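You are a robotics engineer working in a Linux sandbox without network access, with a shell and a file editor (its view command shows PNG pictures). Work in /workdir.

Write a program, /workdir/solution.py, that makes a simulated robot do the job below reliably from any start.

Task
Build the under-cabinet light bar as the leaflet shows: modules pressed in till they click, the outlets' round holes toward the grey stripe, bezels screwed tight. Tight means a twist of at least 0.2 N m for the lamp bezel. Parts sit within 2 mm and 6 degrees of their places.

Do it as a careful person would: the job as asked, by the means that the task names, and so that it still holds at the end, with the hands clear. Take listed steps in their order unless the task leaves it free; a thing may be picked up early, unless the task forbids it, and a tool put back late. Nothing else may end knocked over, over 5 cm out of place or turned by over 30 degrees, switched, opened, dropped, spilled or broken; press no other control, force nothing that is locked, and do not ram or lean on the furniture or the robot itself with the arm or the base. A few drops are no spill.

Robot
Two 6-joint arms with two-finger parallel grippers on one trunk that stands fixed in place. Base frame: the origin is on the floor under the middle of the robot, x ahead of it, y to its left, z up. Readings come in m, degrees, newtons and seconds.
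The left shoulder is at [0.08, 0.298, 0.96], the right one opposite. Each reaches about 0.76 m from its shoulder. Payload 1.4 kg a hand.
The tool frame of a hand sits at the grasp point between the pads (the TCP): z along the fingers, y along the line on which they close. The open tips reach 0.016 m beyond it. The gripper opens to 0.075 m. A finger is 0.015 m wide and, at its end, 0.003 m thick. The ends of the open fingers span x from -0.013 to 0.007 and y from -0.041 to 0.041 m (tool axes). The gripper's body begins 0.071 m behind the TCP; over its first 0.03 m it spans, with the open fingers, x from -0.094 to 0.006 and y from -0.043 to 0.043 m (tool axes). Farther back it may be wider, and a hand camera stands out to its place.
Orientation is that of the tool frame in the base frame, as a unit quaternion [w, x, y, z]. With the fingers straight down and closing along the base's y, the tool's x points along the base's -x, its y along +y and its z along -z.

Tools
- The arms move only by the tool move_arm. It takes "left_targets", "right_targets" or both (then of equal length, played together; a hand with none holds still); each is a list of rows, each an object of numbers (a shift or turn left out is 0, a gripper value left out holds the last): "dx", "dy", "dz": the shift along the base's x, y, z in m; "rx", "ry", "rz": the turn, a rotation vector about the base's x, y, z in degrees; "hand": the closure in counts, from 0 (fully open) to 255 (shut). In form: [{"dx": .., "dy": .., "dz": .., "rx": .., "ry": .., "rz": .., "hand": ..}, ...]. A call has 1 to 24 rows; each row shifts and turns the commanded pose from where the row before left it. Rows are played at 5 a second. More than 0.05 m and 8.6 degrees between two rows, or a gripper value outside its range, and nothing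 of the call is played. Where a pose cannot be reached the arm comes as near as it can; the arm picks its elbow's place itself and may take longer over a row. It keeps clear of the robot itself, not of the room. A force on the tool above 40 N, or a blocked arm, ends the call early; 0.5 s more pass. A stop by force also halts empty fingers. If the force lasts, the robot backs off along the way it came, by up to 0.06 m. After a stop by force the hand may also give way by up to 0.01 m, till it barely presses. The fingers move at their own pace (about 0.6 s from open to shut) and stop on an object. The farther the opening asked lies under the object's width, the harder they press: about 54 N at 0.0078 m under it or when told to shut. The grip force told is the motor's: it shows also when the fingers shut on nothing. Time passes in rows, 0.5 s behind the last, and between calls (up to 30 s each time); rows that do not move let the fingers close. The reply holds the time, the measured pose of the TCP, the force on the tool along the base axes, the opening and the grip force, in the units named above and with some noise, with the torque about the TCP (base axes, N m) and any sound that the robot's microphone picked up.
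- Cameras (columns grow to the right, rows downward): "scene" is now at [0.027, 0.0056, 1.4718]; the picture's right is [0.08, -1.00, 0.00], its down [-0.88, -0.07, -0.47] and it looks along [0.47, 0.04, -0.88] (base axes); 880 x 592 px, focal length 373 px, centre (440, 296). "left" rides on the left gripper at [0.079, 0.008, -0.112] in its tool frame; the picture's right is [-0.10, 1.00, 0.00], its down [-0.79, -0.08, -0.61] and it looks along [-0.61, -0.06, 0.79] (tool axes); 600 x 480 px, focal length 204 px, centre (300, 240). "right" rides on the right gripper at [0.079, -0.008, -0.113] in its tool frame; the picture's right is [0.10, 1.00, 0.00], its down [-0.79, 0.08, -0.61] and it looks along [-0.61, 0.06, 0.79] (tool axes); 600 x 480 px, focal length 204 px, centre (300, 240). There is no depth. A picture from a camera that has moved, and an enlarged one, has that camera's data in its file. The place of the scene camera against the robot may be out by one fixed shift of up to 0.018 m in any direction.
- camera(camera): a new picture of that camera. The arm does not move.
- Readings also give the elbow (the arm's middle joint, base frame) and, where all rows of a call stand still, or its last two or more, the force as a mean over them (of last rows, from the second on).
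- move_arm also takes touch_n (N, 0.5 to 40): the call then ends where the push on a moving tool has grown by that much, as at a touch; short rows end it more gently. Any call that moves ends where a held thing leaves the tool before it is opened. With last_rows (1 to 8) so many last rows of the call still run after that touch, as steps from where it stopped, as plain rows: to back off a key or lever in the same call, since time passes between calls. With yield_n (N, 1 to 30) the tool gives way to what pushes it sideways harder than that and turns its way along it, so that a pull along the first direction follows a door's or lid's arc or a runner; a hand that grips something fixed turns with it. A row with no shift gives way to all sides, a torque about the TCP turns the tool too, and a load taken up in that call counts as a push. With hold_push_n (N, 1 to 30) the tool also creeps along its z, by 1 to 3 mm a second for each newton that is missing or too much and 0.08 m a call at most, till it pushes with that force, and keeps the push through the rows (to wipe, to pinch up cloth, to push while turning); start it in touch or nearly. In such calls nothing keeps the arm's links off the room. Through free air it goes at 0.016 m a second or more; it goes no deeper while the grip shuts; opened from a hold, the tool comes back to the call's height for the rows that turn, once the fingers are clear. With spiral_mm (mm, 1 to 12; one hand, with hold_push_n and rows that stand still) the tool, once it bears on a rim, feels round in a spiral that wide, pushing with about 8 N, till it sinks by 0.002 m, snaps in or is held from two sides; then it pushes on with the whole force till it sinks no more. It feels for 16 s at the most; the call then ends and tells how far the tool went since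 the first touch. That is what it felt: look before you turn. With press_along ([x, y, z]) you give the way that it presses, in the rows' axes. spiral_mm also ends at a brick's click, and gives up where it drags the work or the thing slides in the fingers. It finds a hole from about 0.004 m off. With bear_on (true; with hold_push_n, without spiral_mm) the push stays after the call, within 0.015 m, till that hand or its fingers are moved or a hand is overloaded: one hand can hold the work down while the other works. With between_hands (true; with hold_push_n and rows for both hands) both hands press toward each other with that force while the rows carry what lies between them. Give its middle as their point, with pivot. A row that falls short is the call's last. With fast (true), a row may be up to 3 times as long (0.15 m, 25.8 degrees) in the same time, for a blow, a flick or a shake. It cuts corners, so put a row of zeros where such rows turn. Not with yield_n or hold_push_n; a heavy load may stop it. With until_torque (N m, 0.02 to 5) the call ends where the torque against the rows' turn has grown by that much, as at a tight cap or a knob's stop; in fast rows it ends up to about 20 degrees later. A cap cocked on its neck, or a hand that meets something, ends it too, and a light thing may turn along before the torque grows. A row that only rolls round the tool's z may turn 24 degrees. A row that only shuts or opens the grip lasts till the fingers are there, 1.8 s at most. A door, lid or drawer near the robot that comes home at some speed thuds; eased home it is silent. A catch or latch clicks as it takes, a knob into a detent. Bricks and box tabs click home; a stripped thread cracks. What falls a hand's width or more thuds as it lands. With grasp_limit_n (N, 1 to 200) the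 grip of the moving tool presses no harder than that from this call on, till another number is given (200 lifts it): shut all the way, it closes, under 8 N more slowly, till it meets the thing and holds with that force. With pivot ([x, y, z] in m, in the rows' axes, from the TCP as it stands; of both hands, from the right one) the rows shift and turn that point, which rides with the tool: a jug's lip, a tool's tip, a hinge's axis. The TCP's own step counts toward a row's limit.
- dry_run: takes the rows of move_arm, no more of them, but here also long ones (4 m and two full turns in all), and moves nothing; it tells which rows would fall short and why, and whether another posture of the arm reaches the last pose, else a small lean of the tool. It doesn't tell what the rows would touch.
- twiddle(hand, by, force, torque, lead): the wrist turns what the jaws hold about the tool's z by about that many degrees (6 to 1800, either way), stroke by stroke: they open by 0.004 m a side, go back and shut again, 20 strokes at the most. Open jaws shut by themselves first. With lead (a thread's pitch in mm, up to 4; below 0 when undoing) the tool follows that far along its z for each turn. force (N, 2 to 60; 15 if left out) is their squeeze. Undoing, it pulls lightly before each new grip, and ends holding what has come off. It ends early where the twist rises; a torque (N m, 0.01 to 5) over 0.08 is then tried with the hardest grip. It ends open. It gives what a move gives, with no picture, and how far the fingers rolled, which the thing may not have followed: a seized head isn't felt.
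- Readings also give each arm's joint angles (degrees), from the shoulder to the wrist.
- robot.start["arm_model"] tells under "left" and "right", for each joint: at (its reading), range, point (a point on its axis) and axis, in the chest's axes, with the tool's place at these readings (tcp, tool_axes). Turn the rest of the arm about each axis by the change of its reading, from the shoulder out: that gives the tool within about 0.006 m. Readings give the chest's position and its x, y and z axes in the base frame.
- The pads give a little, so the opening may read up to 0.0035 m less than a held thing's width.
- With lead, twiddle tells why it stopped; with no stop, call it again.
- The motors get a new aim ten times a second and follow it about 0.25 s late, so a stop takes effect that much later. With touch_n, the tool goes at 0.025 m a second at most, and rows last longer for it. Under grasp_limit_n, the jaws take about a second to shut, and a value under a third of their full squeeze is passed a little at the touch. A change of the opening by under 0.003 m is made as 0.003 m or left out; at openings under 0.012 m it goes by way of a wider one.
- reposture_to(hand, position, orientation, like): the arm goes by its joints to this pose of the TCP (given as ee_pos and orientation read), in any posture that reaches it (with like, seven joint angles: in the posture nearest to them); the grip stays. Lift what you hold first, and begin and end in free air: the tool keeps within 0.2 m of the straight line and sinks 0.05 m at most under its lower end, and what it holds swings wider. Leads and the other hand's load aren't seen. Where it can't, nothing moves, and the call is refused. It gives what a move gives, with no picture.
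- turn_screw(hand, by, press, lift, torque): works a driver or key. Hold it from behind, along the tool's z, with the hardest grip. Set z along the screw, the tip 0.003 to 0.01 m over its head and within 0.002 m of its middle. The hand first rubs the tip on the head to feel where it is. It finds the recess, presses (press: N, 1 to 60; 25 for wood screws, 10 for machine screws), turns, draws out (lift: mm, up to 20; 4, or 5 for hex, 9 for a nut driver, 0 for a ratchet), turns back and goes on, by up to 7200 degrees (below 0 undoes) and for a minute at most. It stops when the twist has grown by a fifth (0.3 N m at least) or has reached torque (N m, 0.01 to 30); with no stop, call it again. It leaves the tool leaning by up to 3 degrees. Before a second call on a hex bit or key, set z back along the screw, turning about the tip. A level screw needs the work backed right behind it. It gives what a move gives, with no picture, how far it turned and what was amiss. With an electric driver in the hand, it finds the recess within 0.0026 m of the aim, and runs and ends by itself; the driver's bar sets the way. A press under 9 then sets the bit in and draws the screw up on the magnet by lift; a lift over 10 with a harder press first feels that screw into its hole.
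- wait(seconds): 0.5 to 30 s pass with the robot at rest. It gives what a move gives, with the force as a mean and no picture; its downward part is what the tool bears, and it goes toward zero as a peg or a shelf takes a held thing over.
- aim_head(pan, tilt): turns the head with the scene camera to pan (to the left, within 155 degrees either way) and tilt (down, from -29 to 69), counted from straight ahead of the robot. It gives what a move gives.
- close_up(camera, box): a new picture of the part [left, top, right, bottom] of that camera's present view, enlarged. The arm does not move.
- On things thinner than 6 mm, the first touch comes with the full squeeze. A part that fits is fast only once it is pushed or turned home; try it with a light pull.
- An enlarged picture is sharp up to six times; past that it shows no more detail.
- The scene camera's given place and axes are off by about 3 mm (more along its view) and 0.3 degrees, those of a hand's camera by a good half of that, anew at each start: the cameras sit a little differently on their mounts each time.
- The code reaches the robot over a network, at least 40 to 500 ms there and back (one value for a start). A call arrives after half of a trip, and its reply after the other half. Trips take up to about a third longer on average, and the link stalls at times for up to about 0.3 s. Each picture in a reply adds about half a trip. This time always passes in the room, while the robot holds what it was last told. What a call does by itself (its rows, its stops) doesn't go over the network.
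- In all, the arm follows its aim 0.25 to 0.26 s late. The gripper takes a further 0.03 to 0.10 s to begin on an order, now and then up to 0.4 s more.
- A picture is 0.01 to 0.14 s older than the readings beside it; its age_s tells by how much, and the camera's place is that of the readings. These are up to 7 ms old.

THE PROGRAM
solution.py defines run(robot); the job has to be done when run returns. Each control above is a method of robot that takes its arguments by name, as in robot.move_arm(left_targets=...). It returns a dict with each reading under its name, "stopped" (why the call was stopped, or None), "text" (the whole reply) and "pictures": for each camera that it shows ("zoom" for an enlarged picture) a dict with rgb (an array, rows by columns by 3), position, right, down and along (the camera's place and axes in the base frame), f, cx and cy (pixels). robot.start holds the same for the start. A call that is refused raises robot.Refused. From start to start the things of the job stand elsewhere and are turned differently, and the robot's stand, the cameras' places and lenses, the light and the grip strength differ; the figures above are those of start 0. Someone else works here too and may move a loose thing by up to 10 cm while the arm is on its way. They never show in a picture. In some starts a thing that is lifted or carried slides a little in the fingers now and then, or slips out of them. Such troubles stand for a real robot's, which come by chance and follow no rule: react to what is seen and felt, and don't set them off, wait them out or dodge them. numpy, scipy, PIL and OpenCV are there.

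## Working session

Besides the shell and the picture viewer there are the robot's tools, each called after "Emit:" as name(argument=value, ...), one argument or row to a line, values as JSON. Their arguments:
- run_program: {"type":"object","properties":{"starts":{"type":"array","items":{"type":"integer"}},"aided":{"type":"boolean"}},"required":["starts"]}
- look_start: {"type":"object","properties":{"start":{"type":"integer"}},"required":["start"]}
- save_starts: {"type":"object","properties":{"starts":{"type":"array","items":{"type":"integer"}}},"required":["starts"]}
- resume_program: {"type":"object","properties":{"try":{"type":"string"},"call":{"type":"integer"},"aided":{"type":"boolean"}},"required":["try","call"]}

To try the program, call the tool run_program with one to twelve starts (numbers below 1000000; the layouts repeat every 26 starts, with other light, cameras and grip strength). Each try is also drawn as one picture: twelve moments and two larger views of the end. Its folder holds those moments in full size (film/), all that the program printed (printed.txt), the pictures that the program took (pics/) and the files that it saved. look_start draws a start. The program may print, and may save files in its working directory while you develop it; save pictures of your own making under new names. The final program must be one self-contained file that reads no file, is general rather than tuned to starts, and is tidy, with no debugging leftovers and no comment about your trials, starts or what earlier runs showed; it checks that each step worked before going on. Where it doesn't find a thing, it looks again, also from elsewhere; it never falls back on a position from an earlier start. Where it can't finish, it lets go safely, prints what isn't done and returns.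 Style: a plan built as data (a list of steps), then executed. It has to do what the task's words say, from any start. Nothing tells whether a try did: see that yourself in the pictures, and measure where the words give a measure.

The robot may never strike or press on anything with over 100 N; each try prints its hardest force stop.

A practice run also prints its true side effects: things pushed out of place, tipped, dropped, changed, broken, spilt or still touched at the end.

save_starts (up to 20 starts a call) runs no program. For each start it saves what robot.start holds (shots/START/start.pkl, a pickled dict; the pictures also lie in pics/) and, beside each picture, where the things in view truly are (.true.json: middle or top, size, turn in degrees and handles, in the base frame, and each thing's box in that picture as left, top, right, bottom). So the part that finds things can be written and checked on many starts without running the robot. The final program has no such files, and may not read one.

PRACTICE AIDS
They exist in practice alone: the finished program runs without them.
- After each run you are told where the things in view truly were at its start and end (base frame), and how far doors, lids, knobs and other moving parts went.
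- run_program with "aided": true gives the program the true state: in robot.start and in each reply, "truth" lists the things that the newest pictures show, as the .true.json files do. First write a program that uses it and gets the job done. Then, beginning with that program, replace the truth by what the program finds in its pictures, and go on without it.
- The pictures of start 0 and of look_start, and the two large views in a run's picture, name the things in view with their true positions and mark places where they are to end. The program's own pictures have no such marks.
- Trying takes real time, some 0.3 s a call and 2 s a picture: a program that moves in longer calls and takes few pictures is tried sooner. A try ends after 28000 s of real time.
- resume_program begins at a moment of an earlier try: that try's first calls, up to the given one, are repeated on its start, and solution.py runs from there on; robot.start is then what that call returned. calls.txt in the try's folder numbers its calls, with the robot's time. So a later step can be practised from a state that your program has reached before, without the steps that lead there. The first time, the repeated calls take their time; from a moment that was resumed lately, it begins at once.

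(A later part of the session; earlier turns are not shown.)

```bash
cd /workdir && cat src/j_fitter.py src/k_main.py
```

```text
# ---------------------------------------------------------------- fitting

SIDE_PUSHES = (1.6, 2.3, 3.0, 3.7, 4.4)
NUDGES = [(0, 0), (0, 0), (-1.5, 1.5), (-1.5, -1.5), (1.5, 0), (-2.5, 0)]
PRESSES = (8, 12, 16, 19, 22, 24, 26, 28, 31, 34)
FEEL = 3.0
TIGHT = 0.3


class Astray(Trouble):
    """A part that was let go isn't in its seat."""


class Fitter(Handler):
    """Fits parts to the housing."""

    @property
    def clicks(self):
        return sum(arm.clicks for arm in self.arms.values())

    def offset(self, arm, seat):
        """The followed part's pose in its seat's axes."""
        tracker = self.tracker
        if tracker.holder == "bar":
            return inverse(seat) @ tracker.part()
        return inverse(tracker.bar() @ seat) @ arm.pose() @ tracker.part()

    def depth(self, arm, seat):
        """How many mm the part still has to sink."""
        return self.offset(arm, seat)[2, 3] / MM

    def within(self, arm, seat, depth, aside=2.5, lean=5):
        """Whether the part is over its seat and no more than so many mm short of it."""
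        offset = self.offset(arm, seat)
        near = -3 * MM < offset[2, 3] < depth * MM and norm(offset[:2, 3]) < aside * MM and lean_of(offset) < lean
        return near and self.tracker.shape is not None

    def entered(self, arm, kind, seat, slack=0.0):
        """Whether the held part is well in its seat."""
        entry = ENTRIES[kind]
        return self.clicks > 0 or self.within(arm, seat, entry.inside, entry.aside + slack, 2 * entry.aside)

    def look_at_work(self, arm, span=4):
        """Finds the housing and the followed part in one look."""
        tracker = self.tracker
        tracker.loosen(BAR_STATE, NUDGED)
        tracker.loosen(PART_STATE, np.ones(6) * bool(self.held))
        picture, part, housing = self.look(arm, span, wide=True)
        if housing < HOUSING_FOUND:
            raise Trouble("the housing isn't where it was")
        if self.held and part < 0.55:
            self.check_hold(arm)
        elif self.held and self.held.kind == "outlet":
            if facing("outlet", picture, tracker.seen(picture, "part")) < -0.4:
                raise Trouble("the outlet faces the wrong way")
        return part

    def approach(self, arm, pose):
        if norm((arm.pose() - pose)[:2, 3]) > 15 * MM or apart(arm.pose(), pose)[1] > 12:
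            self.travel(arm, pose)
        else:
            arm.go(pose, 6 * MM)

    def still_lies(self, arm, seat, base, others):
        """Tells, with the next part in hand, whether the loose part that it is to cover is in its seat."""
        tracker = self.tracker
        self.travel(arm, self.tool_for(raised(tracker.bar() @ seat, (ENTRIES[self.held.kind].height + 42) * MM)))
        self.look_at_work(arm)
        probe = self.probe(arm, assembled(others))
        probe.follow(SHAPES[base.kind], base.seat, (1, 1, 0.7, 1.5, 1.5, 0), "bar")
        picture = arm.picture(apply(probe.seen(arm.view(), "part"), (0, 0, 0)), 0.04)
        share = probe.fit([picture], "part", 2, least=FOUND)
        offset = inverse(base.seat) @ probe.part()
        socket = probe.seen(picture, "bar") @ upright(*base.seat[:2, 3], 0)
        led = colours(picture, socket, patch((-4, 4), (-4, 4), 20.6))
        yellow = np.median(tint(led, np.zeros(3))[2])
        shown(probe, [picture], share, 0, False)  #D
        log("  beneath", base.kind, "%.2f yellow %.2f" % (share, yellow), rel(offset))  #D
        covered = base.kind == "reflector" or yellow < 0.22
        return covered and share >= FOUND and norm(offset[:3, 3]) < 2.5 * MM and lean_of(offset) < 5

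    def lean_in(self, arm, kind, seat, nudge):
        """Dips one edge of the part into its seat, slides it till it meets the wall, and rights it."""
        tracker, entry = self.tracker, ENTRIES[kind]
        axes = tracker.bar()[:3, :3]
        lead, inboard = outward(arm.side, tracker.bar() @ seat), np.zeros(3)
        if kind in MODULES:
            lead = axes @ unit(np.sign(lead @ axes) * (1, 1, 0))
        if kind == "cover":
            lead, inboard = axes[:, 0] * np.sign(axes[0, 0]), -np.sign(seat[1, 3]) * axes[:, 1]
        aside = (nudge[0] * lead + nudge[1] * np.cross((0, 0, 1), lead) * (kind != "cover")) * MM

        def tool(lean, back, up, out=0.0):
            pose = raised(tracker.bar() @ seat, entry.height * MM)
            pose = tipped(pose[:3, 3] + lead * entry.reach * MM, lead, lean * LEAN * np.sign(entry.reach)) @ pose
            return self.tool_for(shifted(pose, aside - (back * lead + up * DOWN + out * inboard) * MM))

        def bear(*keys):
            arm.bear(keys, tracker.part()[:3, 3])
            log("  bear", rel(inverse(frame(rotation=seat[:3, :3].T)) @ self.offset(arm, seat) @ frame(rotation=seat[:3, :3].T)), np.round(keys[-1][1], 1))  #D
            return (tool(1, -1, -2) - arm.pose())[:3, 3] * (1, 1, 0) / MM, self.depth(arm, seat)

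        self.approach(arm, tool(1, entry.back, 14, 4))
        self.look_at_work(arm)
        arm.go(tool(1, entry.back, 4, 4), 3 * MM)
        hug = 1.8 * inboard
        if kind == "cover":
            self.settle(arm, tool(1, entry.back, -1, 3), (2.5, 2.5, 2))
            arm.play(arm.rows(arm.line(tool(1, entry.back, -1)), tracker.part()[:3, 3], hug) + [{}] * 2)
        else:
            arm.go(tool(1, entry.back, -2), 2 * MM, rest=0)
        left, dipped = bear(*[(tool(1, entry.back, -2), hug + share * FEEL * DOWN) for share in (0.3, 0.6, 1)])
        push = 0 * lead
        for strength in SIDE_PUSHES:
            before = left @ lead
            push = lead if kind == "cover" else unit(left + lead * max(1, 4 - before))
            left, depth = bear((tool(1, 0, -2), hug + strength * push + FEEL * DOWN))
            if depth < dipped - 2.5 or left @ lead < -1.2:
                push = 0 * lead
                break
            if depth < dipped - 0.6 and before - 0.5 < left @ lead < 1.5:
                break
        bear(*[(tool(lean, 0, -2), hug + 1.2 * push + FEEL * DOWN) for lean in (0.67, 0.33, 0)])

    def sink(self, arm, kind, seat, rock=0.0):
        """Lets the part down as far as it goes easily, rocking it by so many degrees."""
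        floor, before = ENTRIES[kind].floor, np.inf
        while floor + 1 < self.depth(arm, seat) < before - 0.7:
            before = self.depth(arm, seat)
            pose = raised(self.tracker.bar() @ seat, max(floor, before - 4) * MM)
            ways = [tipped(pose[:3, 3], turn(2, 90 * k)[0], rock) for k in range(4 if rock else 1)] + [np.eye(4)]
            push = (FEEL + 1 + rock) * DOWN
            arm.bear([(self.tool_for(way @ pose), push) for way in ways], self.tracker.part()[:3, 3])
            log("  sunk", rel(self.offset(arm, seat)), rock)  #D
        arm.relax()
        self.look_at_work(arm)
        log("  in?", rel(self.offset(arm, seat)))  #D

    def insert(self, arm, kind, seat):
        """Brings the held part well into its seat."""
        entry = ENTRIES[kind]
        for nudge in NUDGES:
            self.lean_in(arm, kind, seat, nudge)
            self.sink(arm, kind, seat)
            if not self.entered(arm, kind, seat) and self.within(arm, seat, entry.height + 2):
                self.sink(arm, kind, seat, rock=2.5)
            if self.entered(arm, kind, seat):
                return
            arm.rise((entry.height + 8 - self.depth(arm, seat)) * MM, 4 * MM)
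        raise Trouble(f"the {kind} doesn't go into its seat")

    def press(self, arm, pose, point, most=PRESSES[-1]):
        """Pushes down harder and harder till there is a click or the arm can do no more."""
        arm.lag[:] = 0
        push, clicks = FEEL * DOWN, self.clicks
        for force in PRESSES:
            harder = arm.firm_push(pose, point, force)
            if self.clicks > clicks or force > most or harder is None:
                break
            if not arm.bear([(pose, (push + harder) / 2), (pose, harder)], point, 2, may_stop=True):
                return
            push = harder
            log("  press", force, push, arm.reply[arm.side + "_ft_force"], (arm.pose() - pose)[:3, 3] * 1000, self.clicks)  #D
        arm.bear([(pose, share * push) for share in (0.6, 0.3, 0)], point, 2)

    def push_home(self, kind, seat, up, most):
        """Presses a part that stands in its seat, so many mm short of home, with the better hand's fingertips."""
        tracker, gap = self.tracker, {"cover": 0, "lamp": 24 * MM}.get(kind, 27 * MM)
        top = {"cover": 30, "lamp": 15.6}.get(kind, 32) * MM
        tip, room = np.array([5, 0, 15.5]) * MM, self.room()
        headings = np.arange(0, 360, 10 if kind in ROUND else 90 if kind in MODULES else 180)
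        angles = np.array(list(itertools.product(headings, np.arange(3, 46, 3))))
        poses = np.array([frame((0, 0, top) - attitude(*pair) @ tip, attitude(*pair)) for pair in angles])
        options = [(room.cost(side, raised(tracker.bar() @ seat, 4 * MM) @ poses, gap) + (angles[:, 1] / 20) ** 2
                    + 0.5 * (side != self.arm.side), side) for side in SIDES]
        costs, side = min(options, key=lambda option: option[0].min())
        if costs.min() >= NOWHERE:
            raise Trouble(f"the {kind} can't be pressed")
        arm = self.call_up(side)

        def tool(height):
            return raised(tracker.bar() @ seat, height * MM) @ poses[costs.argmin()]

        arm.spread(gap)
        self.approach(arm, tool(up + 16))
        self.look_at_work(arm)
        self.settle(arm, tool(up + 5), (3, 1.5, 3))
        arm.go(tool(up), 3 * MM, rest=0)
        for height in np.arange(up, -2, -2):
            arm.bear([(tool(max(0, height)), 4 * DOWN)], tip)
        log("  tips on", angles[costs.argmin()], (arm.pose() - tool(0))[:3, 3] * 1000)  #D
        self.press(arm, tool(0), tip, most)
        arm.rise(30 * MM)

    def inspect_seat(self, arm, kind, seat, play, good, up=0.0, strict=False):
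        """Tells whether a part that was let go is no more than so many mm (good) short of its seat.

        Play is how far it can lie off (mm, degrees). In doubt it is looked at from other sides too;
        if it isn't found at all, the tracker stops following it.
        """
        tracker, seen, play = self.tracker, False, np.array(play, float)
        others = (pose for side, pose in self.viewpoints(tracker.bar() @ seat) if side == arm.side)
        for pose in itertools.chain([None], itertools.islice(others, 2)):
            if pose is not None:
                arm.spread(OPEN)
                self.travel(arm, pose)
            if seen:
                tracker.loosen(PART_STATE, play / 2)
            else:
                play *= 1 if pose is None else 1.8
                tracker.follow(SHAPES[kind], raised(seat, up * MM), play, "bar")
            share = self.look_at_work(arm, 2 * max(play[:3]))
            log("  sits", rel(self.offset(arm, seat)))  #D
            if share >= (CLEAR if strict else FOUND) and self.within(arm, seat, good, 1.8, 3 if strict else 5):
                return True
            seen |= share >= FOUND and self.depth(arm, seat) > -3
        if not seen:
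            tracker.forget()
        return False

    def slide_on(self, arm, kind, seat):
        self.insert(arm, kind, seat)
        self.release(arm)
        arm.rise(30 * MM)
        arm.spread(50 * MM)

    def push_flush(self, arm, kind, seat):
        for most in (12, 22, 0):
            if self.inspect_seat(arm, kind, seat, (0.4, 0.6, 6, 1, 1, 0.5), 1.2 if most == 12 else 1.9, 2):
                return
            if not self.within(arm, seat, 20, 3):
                raise Astray("the cover isn't on its rail")
            if most:
                self.push_home(kind, seat, max(0, self.depth(arm, seat)), most)
                arm = self.arm
                arm.spread(50 * MM)
        raise Trouble("the cover doesn't sit flush")

    def press_in(self, arm, kind, seat):
        self.insert(arm, kind, seat)
        if not self.clicks:
            self.press(arm, self.tool_for(self.tracker.bar() @ seat), self.tracker.part()[:3, 3])
        self.release(arm, 8 * MM)
        arm.rise(30 * MM)

    def click_home(self, arm, kind, seat):
        sits = self.inspect_seat(arm, kind, seat, (0.5, 0.5, 3, 1, 1, 0.5), 5)
        if not sits and not self.clicks:
            raise Astray(f"the {kind} isn't down in its seat")
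        if sits and (not self.clicks or self.depth(arm, seat) > 2.5):
            self.push_home(kind, seat, max(1, self.depth(arm, seat)), 22 if self.clicks else PRESSES[-1])
        if not self.clicks:
            raise Trouble(f"the {kind} hasn't clicked")

    def lay_in(self, arm, kind, seat):
        self.insert(arm, kind, seat)
        arm.bear([(self.tool_for(self.tracker.bar() @ seat), FEEL * DOWN)], self.tracker.part()[:3, 3], 2)
        self.release(arm)
        arm.rise(25 * MM)

    def put_over(self, arm, kind, seat):
        """Lowers the held part straight till it rests, and lets go."""
        tracker, entry = self.tracker, ENTRIES[kind]

        def above(height):
            return self.tool_for(raised(tracker.bar() @ seat, height * MM))

        for _ in range(4):
            self.approach(arm, above(entry.height + 16))
            self.look_at_work(arm)
            self.settle(arm, above(entry.height + 2), (2, 2, 3))
            arm.go(above(entry.floor + 2), 3 * MM, rest=0)
            arm.bear([(above(entry.floor), force * DOWN) for force in (1, 2, 3)], tracker.part()[:3, 3], 2)
            arm.relax()
            self.look_at_work(arm)
            log("  on?", rel(self.offset(arm, seat)))  #D
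            if self.entered(arm, kind, seat):
                return self.release(arm, 15 * MM)
            arm.go(above(entry.height + 6), 4 * MM)
        raise Trouble(f"the {kind} doesn't go onto its seat")

    def lay_on(self, arm, kind, seat):
        self.put_over(arm, kind, seat)
        arm.rise(12 * MM)
        self.line_up(arm, seat)

    def swing(self, arm, place, hold):
        """Turns the open fingers round a place on the housing, till they have this pose in its axes."""
        place = self.tracker.bar() @ place
        back = yaw_of(arm.pose() @ inverse(place @ hold))
        angles = np.linspace(back, 0, 2 + int(abs(back) / 7))
        arm.follow([arm.wanted(place @ upright(0, 0, 0, angle) @ hold) for angle in angles])

    def line_up(self, arm, seat):
        """Shuts the fingers lightly round a lamp and what lies on it, from two sides, to set them in line."""
        tracker, place, opening = self.tracker, upright(*seat[:2, 3], 3 * MM), 58 * MM

        def tool(hold, up=0):
            return raised(tracker.bar() @ place, up * MM) @ hold

        headings, tilt = choose_stroke(self.room(), arm.side, "lamp", tracker.bar() @ place, opening)
        first, second = sorted((grasp_pose("lamp", heading, tilt) for heading in headings[:16][[0, -1]]),
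                               key=lambda hold: apart(arm.pose(), tool(hold))[1])
        log("  line up", headings[0], headings[-1], tilt)  #D
        tracker.follow(tracker.shape, seat, (2, 2, 2, 4, 4, 0), "bar")
        arm.spread(opening)
        self.approach(arm, tool(first, 36))
        self.look_at_work(arm)
        self.settle(arm, tool(first, 27), (3, 2.5, 4))
        arm.go(tool(first), 5 * MM)
        for hold in (first, second):
            if hold is second:
                self.swing(arm, place, hold)
            self.settle(arm, tool(hold), (3, 2.5, 2.5))
            arm.shut(6)
            log("  pinched %.1f" % (arm.gap * 1000))  #D
            arm.spread(opening)
        arm.rise(45 * MM)

    def check_lying(self, arm, kind, seat):
        for strict in (True, True, False):
            if self.inspect_seat(arm, kind, seat, (2, 2, 2, 4, 4, 0), 1.8, strict=strict):
                return
            if not strict or not self.within(arm, seat, 8, 6, 15):
                raise Astray(f"the {kind} lies askew")
            self.line_up(arm, seat)

    def screw_tight(self, arm, kind, seat):
        tracker, place, opening = self.tracker, upright(*seat[:2, 3], 3 * MM), 70 * MM
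        tracker.follow(SHAPES[kind], place, np.zeros(6), "bar")
        headings, tilt = choose_stroke(self.room(), arm.side, kind, tracker.bar() @ place, opening)
        log("  stroke", headings[0], headings[-1], tilt)  #D

        def tool(heading):
            return tracker.bar() @ place @ grasp_pose(kind, heading, tilt)

        arm.spread(opening)
        if norm(arm.pose()[:3, 3] - tool(0)[:3, 3]) > 25 * MM:
            self.travel(arm, tool(headings[0]))
        turned, stops = 0.0, 0
        while stops < 2:
            self.swing(arm, place, grasp_pose(kind, headings[0], tilt))
            tracker.loosen(BAR_STATE, (1, 1, 0.3))
            share = tracker.fit([arm.picture()], "bar", 6, least=0.6)
            arm.shut(22)
            if turned > 1700 or abs(arm.gap - width_of(kind, 0)) > 3 * MM:
                raise Astray("the bezel doesn't come tight")
            start, point = arm.pose(), inverse(grasp_pose(kind, 0, tilt))[:3, 3]
            rows = arm.rows([arm.wanted(tool(heading)) for heading in headings[1:]], point, FEEL * DOWN)
            ran = arm.play(rows + [{}], may_stop=True, until_torque=TIGHT)
            angle = -yaw_of(arm.pose() @ inverse(start))
            turned, stops = turned + angle, 0 if ran else stops + 1 if angle < 20 else 1
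            log("  turned %.0f" % turned, "%.2f" % share, tracker.state[BAR_STATE], "gap %.1f" % (arm.gap * 1000), arm.reply[arm.side + "_ft_torque"], (arm.pose() - tool(headings[-1]))[:3, 3] * 1000)  #D
            arm.relax()
            arm.spread(opening)
        arm.rise(35 * MM)
        if not self.inspect_seat(arm, kind, seat, (0.5, 0.5, 3, 2, 2, 0), 1.9):
            raise Trouble("the bezel is stiff before it is down")
# ---------------------------------------------------------------- the job

MOST_TROUBLES = 14


class Builder(Fitter):
    """Carries out the plan's steps, and picks up again after whatever goes wrong."""

    def __init__(self, robot, plan):
        super().__init__(robot, plan)
        self.done, self.placed = set(), {}
        self.troubles, self.doubts = collections.Counter(), collections.Counter()
        self.informed, self.setbacks = False, (Trouble, ValueError, robot.Refused)

    def open_steps(self):
        return [step for step in self.plan if step.name not in self.done]

    def done_steps(self, but=None):
        return [step for step in self.plan if step.name in self.done and step is not but]

    def take_stock(self):
        self.tracker.built = assembled(self.done_steps())
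        self.needed = collections.Counter(step.kind for step in self.open_steps() if step.name not in self.placed)

    def build(self):
        while steps := self.open_steps():
            try:
                if not self.informed:
                    self.regain()
                self.carry_out(steps[0])
                ckpt(self, len(self.done))  #D
            except self.setbacks as trouble:
                print(f"{steps[0].name}: {trouble}")
                self.informed = False
                self.mishaps.append(self.arm.pose())
                self.troubles[steps[0].name] += 1
                if isinstance(trouble, Astray):
                    self.give_up_seat()
                ckpt(self, "t%d" % sum(self.troubles.values()))  #D
                if self.troubles[steps[0].name] >= MOST_TROUBLES:
                    return

    def carry_out(self, step):
        log("=====", step.name)  #D
        self.step = step
        if step.name in self.placed:
            self.return_to(step)
        else:
            for arm in self.arms.values():
                arm.clicks = 0
            if step.kind in ("lamp", "reflector"):
                self.gather()
            if step.kind == "cover":
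                self.draw_in()
            arm, like = self.fetch(step)
            seat = step.seat @ like
            if step.base:
                self.check_base(arm, seat, step.base)
            step.place(self, arm, step.kind, seat)
            self.placed[step.name] = seat
        step.secure(self, self.arm, step.kind, self.placed[step.name])
        del self.placed[step.name]
        self.done.add(step.name)
        self.tracker.forget()
        self.take_stock()
        print(f"{step.name}: done")

    def check_base(self, arm, seat, base):
        """Takes up the step beneath again, if its part doesn't seem to lie as it was left."""
        if self.doubts[base.name] < 2 and not self.still_lies(arm, seat, base, self.done_steps(but=base)):
            self.doubts[base.name] += 1
            self.done.remove(base.name)
            self.placed[base.name] = base.seat
            raise Trouble(f"the {base.name} needs another look")

    def return_to(self, step):
        """Makes sure that a part that was left in its seat is still there."""
        seat, inside = self.placed[step.name], ENTRIES[step.kind].inside
        side, pose = next(self.viewpoints(self.tracker.bar() @ seat), (None, None))
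        if pose is None:
            raise Trouble(f"the {step.kind}'s seat can't be looked at")
        arm = self.call_up(side)
        arm.spread(OPEN)
        self.travel(arm, pose)
        play = (2, 2, inside / 2 + 1, 4, 4, 2)
        if step.kind in LOOSE or self.clicks:
            return
        if not self.inspect_seat(arm, step.kind, seat, play, inside + 0.5, inside / 3):
            raise Astray(f"the {step.kind} lies askew")

    def give_up_seat(self):
        """The part is to be taken up again from where it lies."""
        if self.tracker.holder == "bar":
            self.parts.append(Part(self.step.kind, self.tracker.bar() @ self.tracker.part(), checked=True))
        del self.placed[self.step.name]

    def free_hand(self):
        """Lets go of whatever is held where it can't fall, and lifts the hand clear."""
        arm, step = self.arm, self.step
        arm.note(self.robot.wait(seconds=1))
        if self.held and arm.gap < self.held_gap - 5 * MM:
            log("LOST", self.held.kind, rel(arm.pose() @ self.tracker.part()))  #D
            if self.held.kind == step.kind and norm(self.offset(arm, step.seat)[:2, 3]) < 25 * MM:
                self.placed[step.name] = step.seat
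            self.held = None
            self.tracker.forget()
        if self.held and self.held.kind == step.kind and self.entered(arm, step.kind, step.seat, 1.5):
            self.placed[step.name] = step.seat
            self.release(arm)
        elif self.held:
            self.put_by(arm)
        else:
            arm.spread(min(OPEN, arm.gap + 8 * MM))
        if arm.pose()[2, 3] < BAR_Z + 0.07:
            arm.rise(30 * MM)

    def regain(self):
        """Frees the hands and finds out anew where everything is."""
        self.free_hand()
        self.take_stock()
        if not self.calibrated:
            self.calibrate()
        self.survey()
        self.informed = True
        if not self.done and not self.troubles: ckpt(self, 0)  #D

    def withdraw(self):
        """Leaves both hands empty and clear of the work."""
        for _ in range(3):
            try:
                self.free_hand()
                if self.calibrated:
                    self.park(self.arm)
                return
            except self.setbacks as trouble:
                print(f"withdrawing: {trouble}")


def make_plan():
    """The leaflet's steps. Seats are in the housing's axes: x away from the grey stripe, y to the left."""
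    def seat(y, z, yaw=0):
        return upright(0, y * MM, z * MM, yaw)

    cover, click = (Fitter.slide_on, Fitter.push_flush), (Fitter.press_in, Fitter.click_home)
    plan = [Step("left end cover", "cover", seat(222.75, -30), *cover),
            Step("right end cover", "cover", seat(-222.75, -30, 180), *cover)]
    modules = [("first outlet", "outlet"), ("second outlet", "outlet"), ("USB module", "usb"), ("switch", "switch")]
    plan += [Step(name, kind, seat(y, -21.2, 180), *click) for (name, kind), y in zip(modules, POCKETS)]
    for kind, z, *how in (("lamp", 0, *click), ("reflector", 16.5, Fitter.lay_in, Fitter.check_lying),
                          ("lens", 23, Fitter.lay_on, Fitter.check_lying),
                          ("bezel", 0, Fitter.put_over, Fitter.screw_tight)):
        bases = plan[-3:] if plan[-1].kind in LOOSE else [None] * 3
        plan += [Step(f"{where} {kind}", kind, seat(y, z), *how, base)
                 for where, y, base in zip(("left", "middle", "right"), SOCKETS, bases)]
    return plan


def run(robot):
    builder = Builder(robot, make_plan())
    builder.build()
    builder.withdraw()
    left = [step.name for step in builder.open_steps()]
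    print(f"Not done: {', '.join(left)}." if left else "The light bar is built.")
```

```bash
cd /workdir && cat src/h_bench.py; cat dev/lc.py; cat dev/t_plan.py; head -c 1500 runs/045_start21/calls.txt
```

```text
# ---------------------------------------------------------------- keeping track of the table

CALIBRATION_VIEWS = [(0.45, 0.16, 0.88, -10, 15), (0.56, 0.16, 0.88, -20, 38), (0.50, 0.18, 0.87, 40, 15),
                     (0.47, 0.20, 0.87, -85, 20), (0.36, 0.17, 0.87, -30, 25), (0.46, 0.16, 0.86, -20, 0)]
HIGH_VIEWS = [(0.42, 0.2, 0.9, -15, 0), (0.52, 0.2, 0.95, -15, 18), (0.3, 0.12, 0.92, -75, 10)]
HEAD_AIMS = [(0, 56), (10, 50), (-10, 62)]
TILES = list(itertools.product([(0.5, 0.84), (0.18, 0.53)], [(0.15, 0.58), (-0.2, 0.2), (-0.58, -0.15)]))
NUDGED = (1.5, 1.5, 0.3)
FOUND, CLEAR, HOUSING_FOUND = 0.42, 0.62, 0.56
CLEARANCE, UNSEEN = 28 * MM, 25 * MM


def mirrored(side, x, y, z, heading, tilt):
    """A tool pose that is given for the left arm, for either arm."""
    sign = 1 if side == "left" else -1
    return frame((x, y * sign, z), attitude(heading * sign, tilt))


class Bench:
    """Knows what lies where, and moves the hands about above it."""

    def __init__(self, robot):
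        self.robot, self.tracker = robot, Tracker()
        self.arms = {side: Arm(robot, self.tracker, side) for side in SIDES}
        self.arm, self.calibrated = self.arms[SIDES[0]], False
        self.needed, self.parts, self.missed = collections.Counter(), [], collections.deque(maxlen=5)
        self.clutter, self.leaflet, self.mishaps = None, None, []

    def things(self, *without):
        loose = [(SHAPES[part.form], part.pose) for part in self.parts if part not in without]
        return [(self.tracker.built, self.tracker.bar()), (LEAFLET, self.leaflet), *loose]

    def room(self, *without, built=None):
        """The table without some of the parts, and with the housing as it is or will be built."""
        shifts = {side: self.tracker.state[SHIFT_STATE[side]] * MM for side in SIDES}
        more = [(built, self.tracker.bar())] if built else []
        return Room(self.clutter, self.things(*without) + more, self.mishaps, shifts)

    def calibrate(self):
        """Finds the housing and uses it to learn the arms' and cameras' errors."""
        tracker, arms = self.tracker, list(self.arms.values())
        move_both(*arms, *(arm.sweep(PARK_JOINTS[arm.side]) for arm in arms))
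        for pan, tilt in HEAD_AIMS:
            self.robot.aim_head(pan=pan, tilt=tilt)
            picture = self.head_picture()
            tracker.place_bar(find_bar(overhead([picture], picture.read), BAR), (30, 30, 5))
            if tracker.fit([picture], "bar", 6) >= 0.5:
                break
        else:
            raise Trouble("the housing isn't to be seen")
        fitted = collections.Counter()
        for view in CALIBRATION_VIEWS:
            move_both(*arms, *(arm.sweep(arm.wanted(mirrored(arm.side, *view))) for arm in arms))
            for arm in arms:
                span, rolls = [(40, np.arange(-8, 9, 2)), (25, np.arange(-6, 7, 2)), (20, (0,)), (10, (0,))][
                    min(3, fitted[arm.side])]
                fitted[arm.side] += tracker.fit([arm.picture()], "bar", span, rolls, least=0.6) >= 0.6
        move_both(*arms, *(arm.sweep(PARK_JOINTS[arm.side]) for arm in arms))
        log("calibrated", dict(fitted), tracker.state[BAR_STATE], tracker.state[SCENE_STATE])  #D
        if min(fitted[side] for side in SIDES) < 3:
            tracker.reset()
            raise Trouble("the hand cameras don't make out the housing")
        self.calibrated = True

    def head_picture(self):
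        return Picture("scene", self.robot.camera(camera="scene")["pictures"]["scene"])

    def head_view(self):
        """The table as the head sees it, in detail. The housing's place is brought up to date."""
        tracker, whole = self.tracker, self.head_picture()
        pictures, eye = [whole], tracker.camera(whole)
        for xs, ys in TILES:
            corners = whole.project(apply(inverse(eye), list(itertools.product(xs, ys, (TABLE_Z, BAR_Z)))))
            low, high = (np.clip(corner, 0, whole.size).round() for corner in (corners.min(0), corners.max(0)))
            pictures.append(Picture("scene", enlarge(self.robot, "scene", low, high)))
        view, fresh = overhead(pictures, eye), tracker.twin()
        fresh.place_bar(find_bar(view, tracker.built, round(yaw_of(tracker.bar()))), (8, 8, 1.5))
        tracker.loosen(BAR_STATE, (3, 3, 0.7))
        shares = fresh.fit(pictures, "bar", 14), tracker.fit(pictures, "bar", 14)
        log("head: bar %.2f %.2f" % shares, fresh.state[BAR_STATE], tracker.state[BAR_STATE])  #D
        if shares[0] > shares[1] + 0.03:
            tracker.state, tracker.cov = fresh.state, fresh.cov
        if tracker.built is BAR:
            tracker.state[BAR_STATE][2] = yaw_by_stripe(view, tracker.bar())
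        return view

    def hand_views(self):
        """Stretches of the table as the hand cameras see them from high up."""
        for view, side in itertools.product(HIGH_VIEWS, SIDES):
            arm = self.call_up(side)
            self.travel(arm, mirrored(side, *view))
            whole = arm.picture()
            self.tracker.fit([whole], "bar", 14, least=0.7)
            boxes = [(whole.size * (left, 0), whole.size * (left + 0.5, 0.5)) for left in (0.05, 0.45)]
            halves = [Picture(side, enlarge(self.robot, side, *box)) for box in boxes]
            yield overhead(halves, self.tracker.camera(whole))

    def misses(self, part):
        """How often such a part was sought in vain at this place."""
        return sum(other.kind == part.kind and other.near(part, 12 * MM) for other in self.missed)

    def lacking(self):
        return self.needed - collections.Counter(part.kind for part in self.parts if self.misses(part) < 2)

    def note_parts(self, found):
        """Adds the new ones among the parts found, as far as they are needed."""
        known = self.parts + [part for part in found if not any(part.near(other, 28 * MM) for other in self.parts)]
        known.sort(key=lambda part: (self.misses(part), not part.checked))
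        self.parts = [part for kind, count in self.needed.items()
                      for part in [other for other in known if other.kind == kind][:count]]
        log("survey", len(found), *["%s(%d,%d)%s" % (p.form, *p.pose[:2, 3] * 1000, "" if p.sure else "?" if p.checked else "!") for p in self.parts])  #D

    def note_strays(self, view):
        """Seeks what is still lacking as having fallen, near where the last trouble was."""
        self.parts = [part for part in self.parts if self.misses(part) < 2]
        for kind in self.lacking():
            strays = find_strays(view, kind, self.things(), (self.mishaps or [self.tracker.bar()])[-1][:2, 3])
            self.note_parts([part for part in strays if self.misses(part) < 2][:1])

    def survey(self):
        """Looks for all parts that are still to be fitted: with the head, and if need be with the hands."""
        for arm in self.arms.values():
            self.park(arm)
        self.tracker.forget()
        view = self.head_view()
        bar = self.tracker.bar()
        found = find_parts(view, bar)
        for part in found:
            part.checked = self.clutter is None or any(old.checked and old.near(part, 12 * MM) for old in self.parts)
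        self.parts, self.leaflet = [part for part in self.parts if not part.standing], find_leaflet(view, bar)
        self.note_parts(found)
        self.note_strays(view)
        self.clutter = find_clutter(view, bar, found + self.parts)
        keep(view.rgb, "survey")  #D
        views = self.hand_views()
        while self.lacking() and (view := next(views, None)):
            keep(view.rgb, "survey")  #D
            self.note_parts(find_parts(view, self.tracker.bar()))
            self.note_strays(view)

    def travel(self, arm, goal):
        """Goes up as far as is needed to clear things, across, and straight down to the goal."""
        tracker, room, start = self.tracker, self.room(), arm.pose()
        if norm((goal - start)[:2, 3]) > 60 * MM:
            room.top = room.top.clip(TABLE_Z + UNSEEN)
        points, loaded = [finger_points(arm.gap), body_points(arm.side)], tracker.holder == arm.side
        if loaded:
            points += [apply(tracker.part(), hull) for hull in tracker.shape.hulls]
        for level in np.arange(min(start[2, 3], goal[2, 3], 0.96), 0.97, 0.012):
            ends = raised(start, max(0, level - start[2, 3])), raised(goal, max(8 * MM, level - goal[2, 3]))
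            way = np.array([tracker.tool(arm.side, q, 0) for q in np.linspace(*map(arm.wanted, ends), 60)])
            if room.headroom(way, np.vstack(points), 12).min() > CLEARANCE:
                break
        if level > start[2, 3] + 2 * MM:
            arm.go(ends[0], 15 * MM, rest=2)
        arm.follow(arm.sweep(arm.wanted(ends[1]), arm.wanted(ends[0]), pace=0.5 if loaded else 0.8), rest=2)
        arm.follow(arm.line(goal, ends[1], 10 * MM))

    def park(self, arm):
        if abs(arm.q - PARK_JOINTS[arm.side]).max() > 8:
            self.travel(arm, self.tracker.tool(arm.side, PARK_JOINTS[arm.side], 0))

    def call_up(self, side):
        """One arm, with the other one out of its way."""
        self.park(self.arms[SIDES[side == SIDES[0]]])
        self.arm = self.arms[side]
        return self.arm

    def find_housing(self, pictures, spot):
        """Fits the housing near its known place; a fit that is far off at a spot in view must be clearly better."""
        tracker, far = self.tracker, self.tracker.twin()
        share = tracker.fit(pictures, "bar", 8, least=HOUSING_FOUND)
        if tracker.holder and 0.05 < share < 0.78:
            far.loosen(BAR_STATE, (4, 4, 1))
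            other = far.fit(pictures, "bar", 22, (-4, -2, 0, 2, 4), HOUSING_FOUND, max(0.65, share + 0.06))
            jump = norm(apply(far.seen(pictures[0], "bar") @ inverse(tracker.seen(pictures[0], "bar")), spot) - spot)
            log("  far %.2f %.2f jump %.1f" % (share, other, jump * 1000))  #D
            if other > share + np.interp(jump / MM, (0, 10), (0.01, 0.06)):
                tracker.state, tracker.cov, share = far.state, far.cov, other
        return share

    def look(self, arm, span, wide=False, rolls=(0,)):
        """Fits the followed part, and in a wide look the housing too.

        Returns the enlarged picture and the shares of the part's and the housing's edges that were found.
        """
        tracker, corners = self.tracker, self.tracker.shape.corners
        pictures = [arm.picture()] if wide else []
        middle = apply(tracker.seen(arm.view(), "part"), corners.mean(0))
        pictures.append(arm.picture(middle, 0.05 if wide else np.ptp(corners, axis=0).max() / 2 + (10 + span) * MM))
        housing = self.find_housing(pictures, middle) if wide else 0.0
        share = tracker.fit(pictures[-1:], "part", span, rolls, least=FOUND)
        shown(tracker, pictures, share, housing, wide)  #D
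        return pictures[-1], share, housing

    def viewpoints(self, place, axis=None):
        """Arms and poses that show a place from several sides; an axis is one to look along."""
        room, options = self.room(), []
        for side, back in itertools.product(SIDES, (-0.08, -0.04, 0.0, 0.05, 0.1, 0.15, 0.2)):
            away, mount = outward(side, place), self.tracker.mounts[side]
            angles = np.array(list(itertools.product(heading_of(away) + np.arange(-90, 91, 15), (-10, 5, 20, 35, 50))))
            poses = np.array([frame(place[:3, 3] - back * away + (0, 0, 0.09), attitude(*pair)) for pair in angles])
            eyes, seen = poses @ mount, (np.linalg.inv(poses) @ place)[:, :3, 3]
            rays = unit(place[:3, 3] - eyes[:, :3, 3])
            sights = place[:3, 3] - np.arange(0.06, 0.18, 0.01)[:, None, None] * rays
            costs = room.cost(side, poses, OPEN) + 20 * abs(back) - (0 if axis is None else 8 * abs(rays @ axis))
            costs += 6 * hand_shape(OPEN).hides(seen, mount[:3, 3], 6 * MM) + 3 * (abs(angles[:, 1] - 20) > 20)
            costs += 8 * (room.height(sights, 4) > sights[..., 2]).any(0)
            costs += NOWHERE * ((rays * eyes[:, :3, 2]).sum(1) < 0.77)
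            options += [(cost, side, pose, ray) for cost, pose, ray in zip(costs, poses, rays) if cost < 20]
        options.sort(key=lambda option: option[0])
        while options:
            _, side, pose, ray = options[0]
            yield side, pose
            options = [option for option in options if option[3] @ ray < 0.9]
import sys; sys.path.insert(0,'/workdir/dev')
exec(open('/workdir/dev/replay.py').read())
class Dummy:
    Refused=KeyError
    start=None
def cell(run,k):
    return restore(Dummy(),'/workdir/runs/%s/ck_%s.pkl'%(run,k))
exec(open('/workdir/dev/lc.py').read())
cells=pickle.load(open('/workdir/dev/cells.pkl','rb')); rng=np.random.default_rng(int(sys.argv[1]))
import builtins
def log(*a): pass
for s in sorted(cells):
    if len(sys.argv)>2 and str(s) not in sys.argv[2:]: continue
    name,st,cov,M=cells[s]; c=cell(name,0); tr=c.tracker; tr.state,tr.cov=st.copy(),cov; t=time.time(); msg=[]
    c.parts=[Part(p.kind,M@p.pose@upright(0,0,0,rng.uniform(0,360) if int(sys.argv[1]) else 0),checked=True) for p in c.parts]; c.mishaps=[]
    c.leaflet=M@c.leaflet; bar=tr.bar()
    def tag(p,g): return '%s%s%d'%(p.kind[:3],g.side[0].upper(),g.tilt)+('' if is_square(p.form,g) else '[s%d b%d -%d]'%(skew_of(p.form,g.heading),g.bank,g.short))+('(%.0f)'%g.cost if g.cost>11 else '')
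    def put(p,g,step):
        gp=grasp_pose(p.kind,g.heading-skew_of(p.kind,g.heading),g.tilt,0,g.short); r=c.room(p); on=onward_costs(r,step,p.form,bar)
        for lean in (0,6,12,20):
            cost,place=choose_spot(r,bar,g.side,p.kind,inverse(gp),on,lean)
            if cost<NOWHERE: break
        msg.append(tag(p,g)+'>'+('%.0f'%cost if cost>6 else '')+('L%d'%lean if lean else ''))
        if place is not None: p.pose=upright(*place[:2,3],TABLE_Z,yaw_of(place))
    for step in c.plan:
        if step.kind in ('lamp','reflector'):
            for _ in range(6):
                p,g=next(c.hemmed_in(),(None,None))
                if p is None: break
                if g.cost>=NOWHERE: msg.append('g:%s:FAIL'%p.kind); p.pose=upright(.3,0,.74); continue
                msg.append('g:'); put(p,g,next(x for x in reversed(c.plan) if x.kind==p.kind))
        for hop in range(4):
            p,g=c.choose(step); r=c.room(p); on=onward_costs(r,step,p.form,bar)
            if g.cost>=NOWHERE: msg.append('%s:FAIL'%p.kind); break
            gp=grasp_pose(p.kind,g.heading-skew_of(p.kind,g.heading),g.tilt)
            mc=step.costs(r,g.side,bar,np.array([upright(0,0,0,a)@gp for a in np.arange(SYMMETRY[p.kind])*360/SYMMETRY[p.kind]])).min()
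            if mc<detour_cost(p.kind,on)+(g.tilt/30)**2+1+3*hop and is_square(p.form,g): msg.append(tag(p,g)+('m%.0f'%mc if mc>4 else '')); break
            put(p,g,step)
        c.parts.remove(p); c.done.add(step.name); c.take_stock()
    print(s,'%.0fs'%(time.time()-t),st[[57,60]],*msg,flush=True)
1 1.6 s wait
2 4.9 s move_arm
3 6.2 s aim_head
4 6.3 s camera
5 14.0 s move_arm
6 14.1 s camera
7 14.6 s camera
8 16.9 s move_arm
9 17.1 s camera
10 17.5 s camera
11 21.0 s move_arm
12 21.1 s camera
13 21.4 s camera
14 26.5 s move_arm
15 26.6 s camera
16 26.9 s camera
17 30.0 s move_arm
18 30.2 s camera
19 30.5 s camera
20 32.9 s move_arm
21 33.0 s camera
22 33.4 s camera
23 37.6 s move_arm
24 37.7 s camera
25 37.9 s close_up
26 38.2 s close_up
27 38.4 s close_up
28 38.6 s close_up
29 38.9 s close_up
30 39.1 s close_up
31 51.6 s move_arm
32 56.5 s move_arm
33 57.9 s move_arm
34 58.1 s camera
35 58.3 s close_up
36 60.8 s move_arm
37 62.9 s move_arm
38 63.0 s close_up
39 64.8 s move_arm
40 66.5 s move_arm
41 66.8 s close_up
42 69.1 s move_arm
43 74.0 s move_arm
44 76.2 s move_arm
45 76.4 s close_up
46 76.7 s close_up
47 79.1 s move_arm
48 82.4 s move_arm
49 84.0 s move_arm
50 85.9 s move_arm
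51 86.0 s close_up
52 88.7 s move_arm
53 94.2 s move_arm
54 97.9 s move_arm
55 100.9 s move_arm
56 101.1 s close_up
57 103.3 s move_arm
58 104.9 s move_arm
59 106.0 s move_arm
60 107.0 s move_arm
61 108.7 s move_arm
62 109.9 s move_arm
63 115.4 s move_arm
64 116.2 s move_arm
65 117.7 s move_arm
66 117.8 s camera
67 118.0 s close_up
68 118.2 s close_up
69 118.5 s close_up
70 118.7 s close_up
71 118.9 s close_up
72 119.1 s close_up
73 129.1 s move_arm
74 133.7 s move_arm
75 135.2 s move_arm
76 135.3 s camera
77 135.6 s close_up
78 138.0 s move_arm
79 140.0 s move_arm
80 140.2 s close_up
81 14
```

```bash
cd /workdir && cat dev/replay.py | head -80; cat src/e_arm.py; ls dev; nproc
```

```text
import sys,json,os; sys.path.insert(0,'/workdir/dev')
from t_moves import load
exec(open('/workdir/dev/load.py').read())
class R: pass
def pic_name(d,call):
    names=sorted({f[:-5] for f in os.listdir(d+'/pics') if f.endswith('.json') and not f.startswith('000_') and 'true' not in f},key=lambda n:int(n.split('_')[0]))
    calls=[int(l.split()[0]) for l in open(d+'/calls.txt') if l.split()[-1] in ('camera','close_up')]
    calls=calls[len(calls)-len(names):]
    return names[calls.index(call)]
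def pic(d,call,side,tr,lag=None,gap=None):
    name=pic_name(d,call)
    data=json.load(open(f'{d}/pics/{name}.json')); data['rgb']=cv2.imread(f'{d}/pics/{name}.png')[:,:,::-1].copy()
    p=Picture(side,data)
    if side!='scene': p.hand=(joints(side,p.read@inverse(tr.mounts[side])),lag,gap)
    return p
# ---------------------------------------------------------------- arms

FRICTION = np.array([0.36, 1.4, 0.7, 0.68, 0.66, 0.58])
STIFFNESS = np.array([80, 80, 80, 10, 10, 10]) * DEG
PARK_JOINTS = {"left": np.array([55.0, 10, 90, 75, 0, 0]), "right": np.array([-55.0, 10, 90, 75, 0, 0])}
OPEN = 75 * MM
DOWN = np.array([0, 0, -1.0])


class Trouble(Exception):
    """Something didn't go as it should."""


def read_pose(reply, side):
    w, x, y, z = reply[side + "_orientation"]
    return frame(reply[side + "_ee_pos"], Rotation.from_quat([x, y, z, w]).as_matrix())


def counts(gap):
    return float(np.clip(255 * (1 - gap / OPEN), 0, 255))


class Arm:
    """Moves one arm to true poses, leading each joint by its friction."""

    def __init__(self, robot, tracker, side):
        self.robot, self.tracker, self.side = robot, tracker, side
        self.q = joints(side, read_pose(robot.start, side))
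        self.aim, self.lag = self.q.copy(), np.zeros(6)
        self.friction = FRICTION.copy()
        self.doubt = np.array([np.diag([0.5, (0.3 * friction) ** 2]) for friction in FRICTION])
        self.reply, self.gap, self.clicks = robot.start, robot.start[side + "_finger_gap"], 0
        model, eye = robot.start["arm_model"][side], Picture(side, robot.start["pictures"][side])
        chest = frame(robot.start["chest position"], np.array(robot.start["chest axes"]).T)
        u, _, vt = np.linalg.svd(np.array(model["tool_axes"]).T)
        tracker.mounts[side] = inverse(chest @ frame(model["tcp"], u @ vt)) @ eye.read

    def pose(self):
        return self.tracker.tool(self.side, self.q, self.lag)

    def view(self):
        """A stand-in for a picture taken now, to tell where things would show."""
        return View(self.side, (self.q, self.lag, self.gap))

    def wanted(self, pose):
        return np.clip(self.tracker.readings(self.side, pose, self.lag), JOINT_LOW + 1, JOINT_HIGH - 1)

    def note(self, reply):
        q = joints(self.side, read_pose(reply, self.side))
        self.tracker.arm_moved(self.side, np.maximum(abs(q - self.q) - 0.1, 0))
        self.q, self.reply, self.gap = q, reply, reply[self.side + "_finger_gap"]
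        self.clicks += bool(re.search(r"heard:.*(snap|click)", reply["text"]))
        if reply["stopped"]:
            self.restart()

    def restart(self):
        """After a stop the robot aims at where the tool is."""
        self.aim = self.q.copy()
        self.doubt[:, 0, 0] += 2

    def line(self, pose, start=None, step=25 * MM):
        """Joint readings along a straight way."""
        start = self.pose() if start is None else start
        shift, spin = pose[:3, 3] - start[:3, 3], rotvec(pose[:3, :3] @ start[:3, :3].T)
        n = max(1, math.ceil(norm(shift) / step), math.ceil(norm(spin) / (5 * DEG)))
        return [self.wanted(frame(start[:3, 3] + shift * k / n, rot(spin * k / n) @ start[:3, :3]))
                for k in range(1, n + 1)]

    def sweep(self, goal, start=None, pace=1.0):
        """Joint readings along a way on which all joints turn evenly."""
        start = self.q if start is None else start
        n = 1
        while True:
            path = [start + (goal - start) * k / n for k in range(n + 1)]
            longest = max(self._steps(a, b) for a, b in zip(path, path[1:])) / pace
            if longest <= 1:
                return path[1:]
            n = math.ceil(n * longest)

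    def _steps(self, a, b):
        distance, angle = apart(forward(self.side, a), forward(self.side, b))
        return max(distance / 0.045, angle / 8)

    def strain(self, q, point, force):
        """How far the soft joints' aim must lie beyond them for a point of the tool to push so."""
        return jacobian(self.side, q, point)[:3].T @ force / STIFFNESS

    def rows(self, path, point=(0, 0, 0), force=(0, 0, 0)):
        """Rows for a way of joint readings; the commanded pose is taken to follow them."""
        rows, last = [], self.q
        for q in path:
            moving = np.clip(abs(q - last) / 0.15, 0, 1)
            self.lag = self.lag + moving * (np.sign(q - last) - self.lag)
            rows += self.rows_to(q + self.lag * self.friction + (self.strain(q, point, force) if any(force) else 0))
            last = q
        return rows

    def rows_to(self, aim):
        rows = []
        for q in self.sweep(aim, self.aim):
            a, b = forward(self.side, self.aim), forward(self.side, q)
            values = np.r_[b[:3, 3] - a[:3, 3], rotvec(b[:3, :3] @ a[:3, :3].T) / DEG]
            rows.append(dict(zip(("dx", "dy", "dz", "rx", "ry", "rz"), map(float, values))))
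            self.aim = q.copy()
        return rows

    def play(self, rows, may_stop=False, **options):
        """Plays rows and tells whether all of them ran."""
        for first in range(0, len(rows), 24):
            self.note(self.robot.move_arm(**{self.side + "_targets": rows[first:first + 24]}, **options))
            if self.reply["stopped"] and may_stop:
                return False
            if self.reply["stopped"]:
                raise Trouble(f"the {self.side} arm was stopped: {self.reply['stopped']}")
        return True

    def follow(self, path, rest=3):
        """Goes a way through free air."""
        start = self.q
        before = (self.q, self.aim, self.lag)  #D
        self.play(self.rows(path) + [{}] * rest)
        moves(self, before, path, rest)  #D
        if rest > 1:
            self.learn(start, path[-1])

    def learn(self, start, goal):
        """Where the joints came to rest tells of their true aim and their friction."""
        error = self.q - goal
        if apart(forward(self.side, self.q), forward(self.side, goal))[0] > (0.03 if goal[2] > 24 else 0.06):
            self.restart()
            raise Trouble(f"the {self.side} arm didn't get where it was sent")
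        self.doubt[:, 0, 0] += 0.02 + np.minimum(abs(self.q - start) / 120, 0.4)
        self.doubt[:, 1, 1] += (0.03 * FRICTION) ** 2
        sliding = ((self.q - start) * self.lag > 0.3) | (error * self.lag < -0.15)
        for k in np.flatnonzero(sliding & (abs(self.lag) > 0.9)):
            slope = np.array([1, -self.lag[k]])
            gain = self.doubt[k] @ slope / (slope @ self.doubt[k] @ slope + 0.1)
            self.doubt[k] -= np.outer(gain, slope @ self.doubt[k])
            self.aim[k], self.friction[k] = (self.aim[k], self.friction[k]) + gain * np.clip(error[k], -2, 2)
        self.friction = np.clip(self.friction, 0.3 * FRICTION, 2 * FRICTION)

    def go(self, pose, step=25 * MM, rest=3):
        self.follow(self.line(pose, step=step), rest)

    def rise(self, height, step=10 * MM):
        self.go(raised(self.pose(), height), step, rest=2)

    def bear(self, keys, point, rest=1, **options):
        """Goes through pairs of a pose and the force with which a point of the tool is to push there."""
        rows = []
        self.lag[1] = 1
        for pose, force in keys:
            q = self.wanted(pose)
            rows += self.rows_to(q + self.lag * self.friction * (1, 1, 1, 0, 0, 0) + self.strain(q, point, force))
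        return self.play(rows + [{}] * rest, **options)

    def firm_push(self, pose, point, force):
        """The straightest push with this downward force that the soft joints can give, if there is one."""
        q, away = self.wanted(pose), outward(self.side, pose)
        for slant in np.arange(0, 0.46, 0.05):
            push = force * (DOWN + slant * away)
            distance, angle = apart(forward(self.side, q), forward(self.side, q + self.strain(q, point, push)))
            if distance < 0.122 and angle < 18:
                return push
        return None

    def relax(self):
        """Stops pushing, and stays."""
        self.play(self.rows_to(self.q + np.clip(self.aim - self.q, -0.5 * self.friction, 0.5 * self.friction)) + [{}])

    def spread(self, gap):
        if abs(gap - self.gap) > 1.5 * MM:
            self.play([{"hand": counts(gap)}])

    def shut(self, force):
        self.play([{"hand": 255}, {}], grasp_limit_n=force)

    def picture(self, around=None, radius=None):
        """The hand camera's whole view, or an enlarged one round a point in the camera's axes."""
        if around is None:
            data = self.robot.camera(camera=self.side)["pictures"][self.side]
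        else:
            whole = self.robot.start["pictures"][self.side]
            size = np.array(np.shape(whole["rgb"])[1::-1])
            middle = np.array([whole["cx"], whole["cy"]]) + whole["f"] * around[:2] / around[2]
            half = size / size[1] * np.clip(whole["f"] * radius / around[2], size[1] / 12, size[1] / 2.2)
            middle = np.clip(middle, half + 0.01, size - half - 0.01)
            data = enlarge(self.robot, self.side, middle - half, middle + half)
        picture = Picture(self.side, data)
        q = joints(self.side, picture.read @ inverse(self.tracker.mounts[self.side]))
        picture.hand = (q, self.lag.copy(), self.gap)
        return picture


def enlarge(robot, camera, low, high):
    return robot.close_up(camera=camera, box=[float(v) for v in (*low, *high)])["pictures"]["zoom"]


def move_both(left, right, left_path, right_path):
    starts = left.q, right.q
    rows = [left.rows(left_path), right.rows(right_path)]
    count = max(map(len, rows)) + 3
    rows = [own + [{}] * (count - len(own)) for own in rows]
    for first in range(0, count, 24):
        reply = left.robot.move_arm(left_targets=rows[0][first:first + 24], right_targets=rows[1][first:first + 24])
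        left.note(reply)
        right.note(reply)
        if reply["stopped"]:
            raise Trouble(f"the arms were stopped: {reply['stopped']}")
    left.learn(starts[0], left_path[-1])
    right.learn(starts[1], right_path[-1])
__pycache__
brief.sh
build.py
cal.py
calib.py
cells.pkl
dbg.py
exp.py
fit0.py
gauge.pkl
layouts.pkl
lc.py
lib.py
load.py
mk_cells.py
replay.py
rooms.pkl
sheet.py
show.sh
solution_045.py
src_032
src_034
src_036
src_037
src_038
src_040
src_042
src_043
src_044
src_045
stats.py
sub.py
t_count.py
t_cover.py
t_exam.py
t_findbar.py
t_gather.py
t_marks.py
t_moves.py
t_plan.py
t_reach.py
t_refit.py
t_rooms.py
t_spare.py
t_stripe.py
t_survey.py
t_sweep.py
t_turn.py
topple.py
2
```

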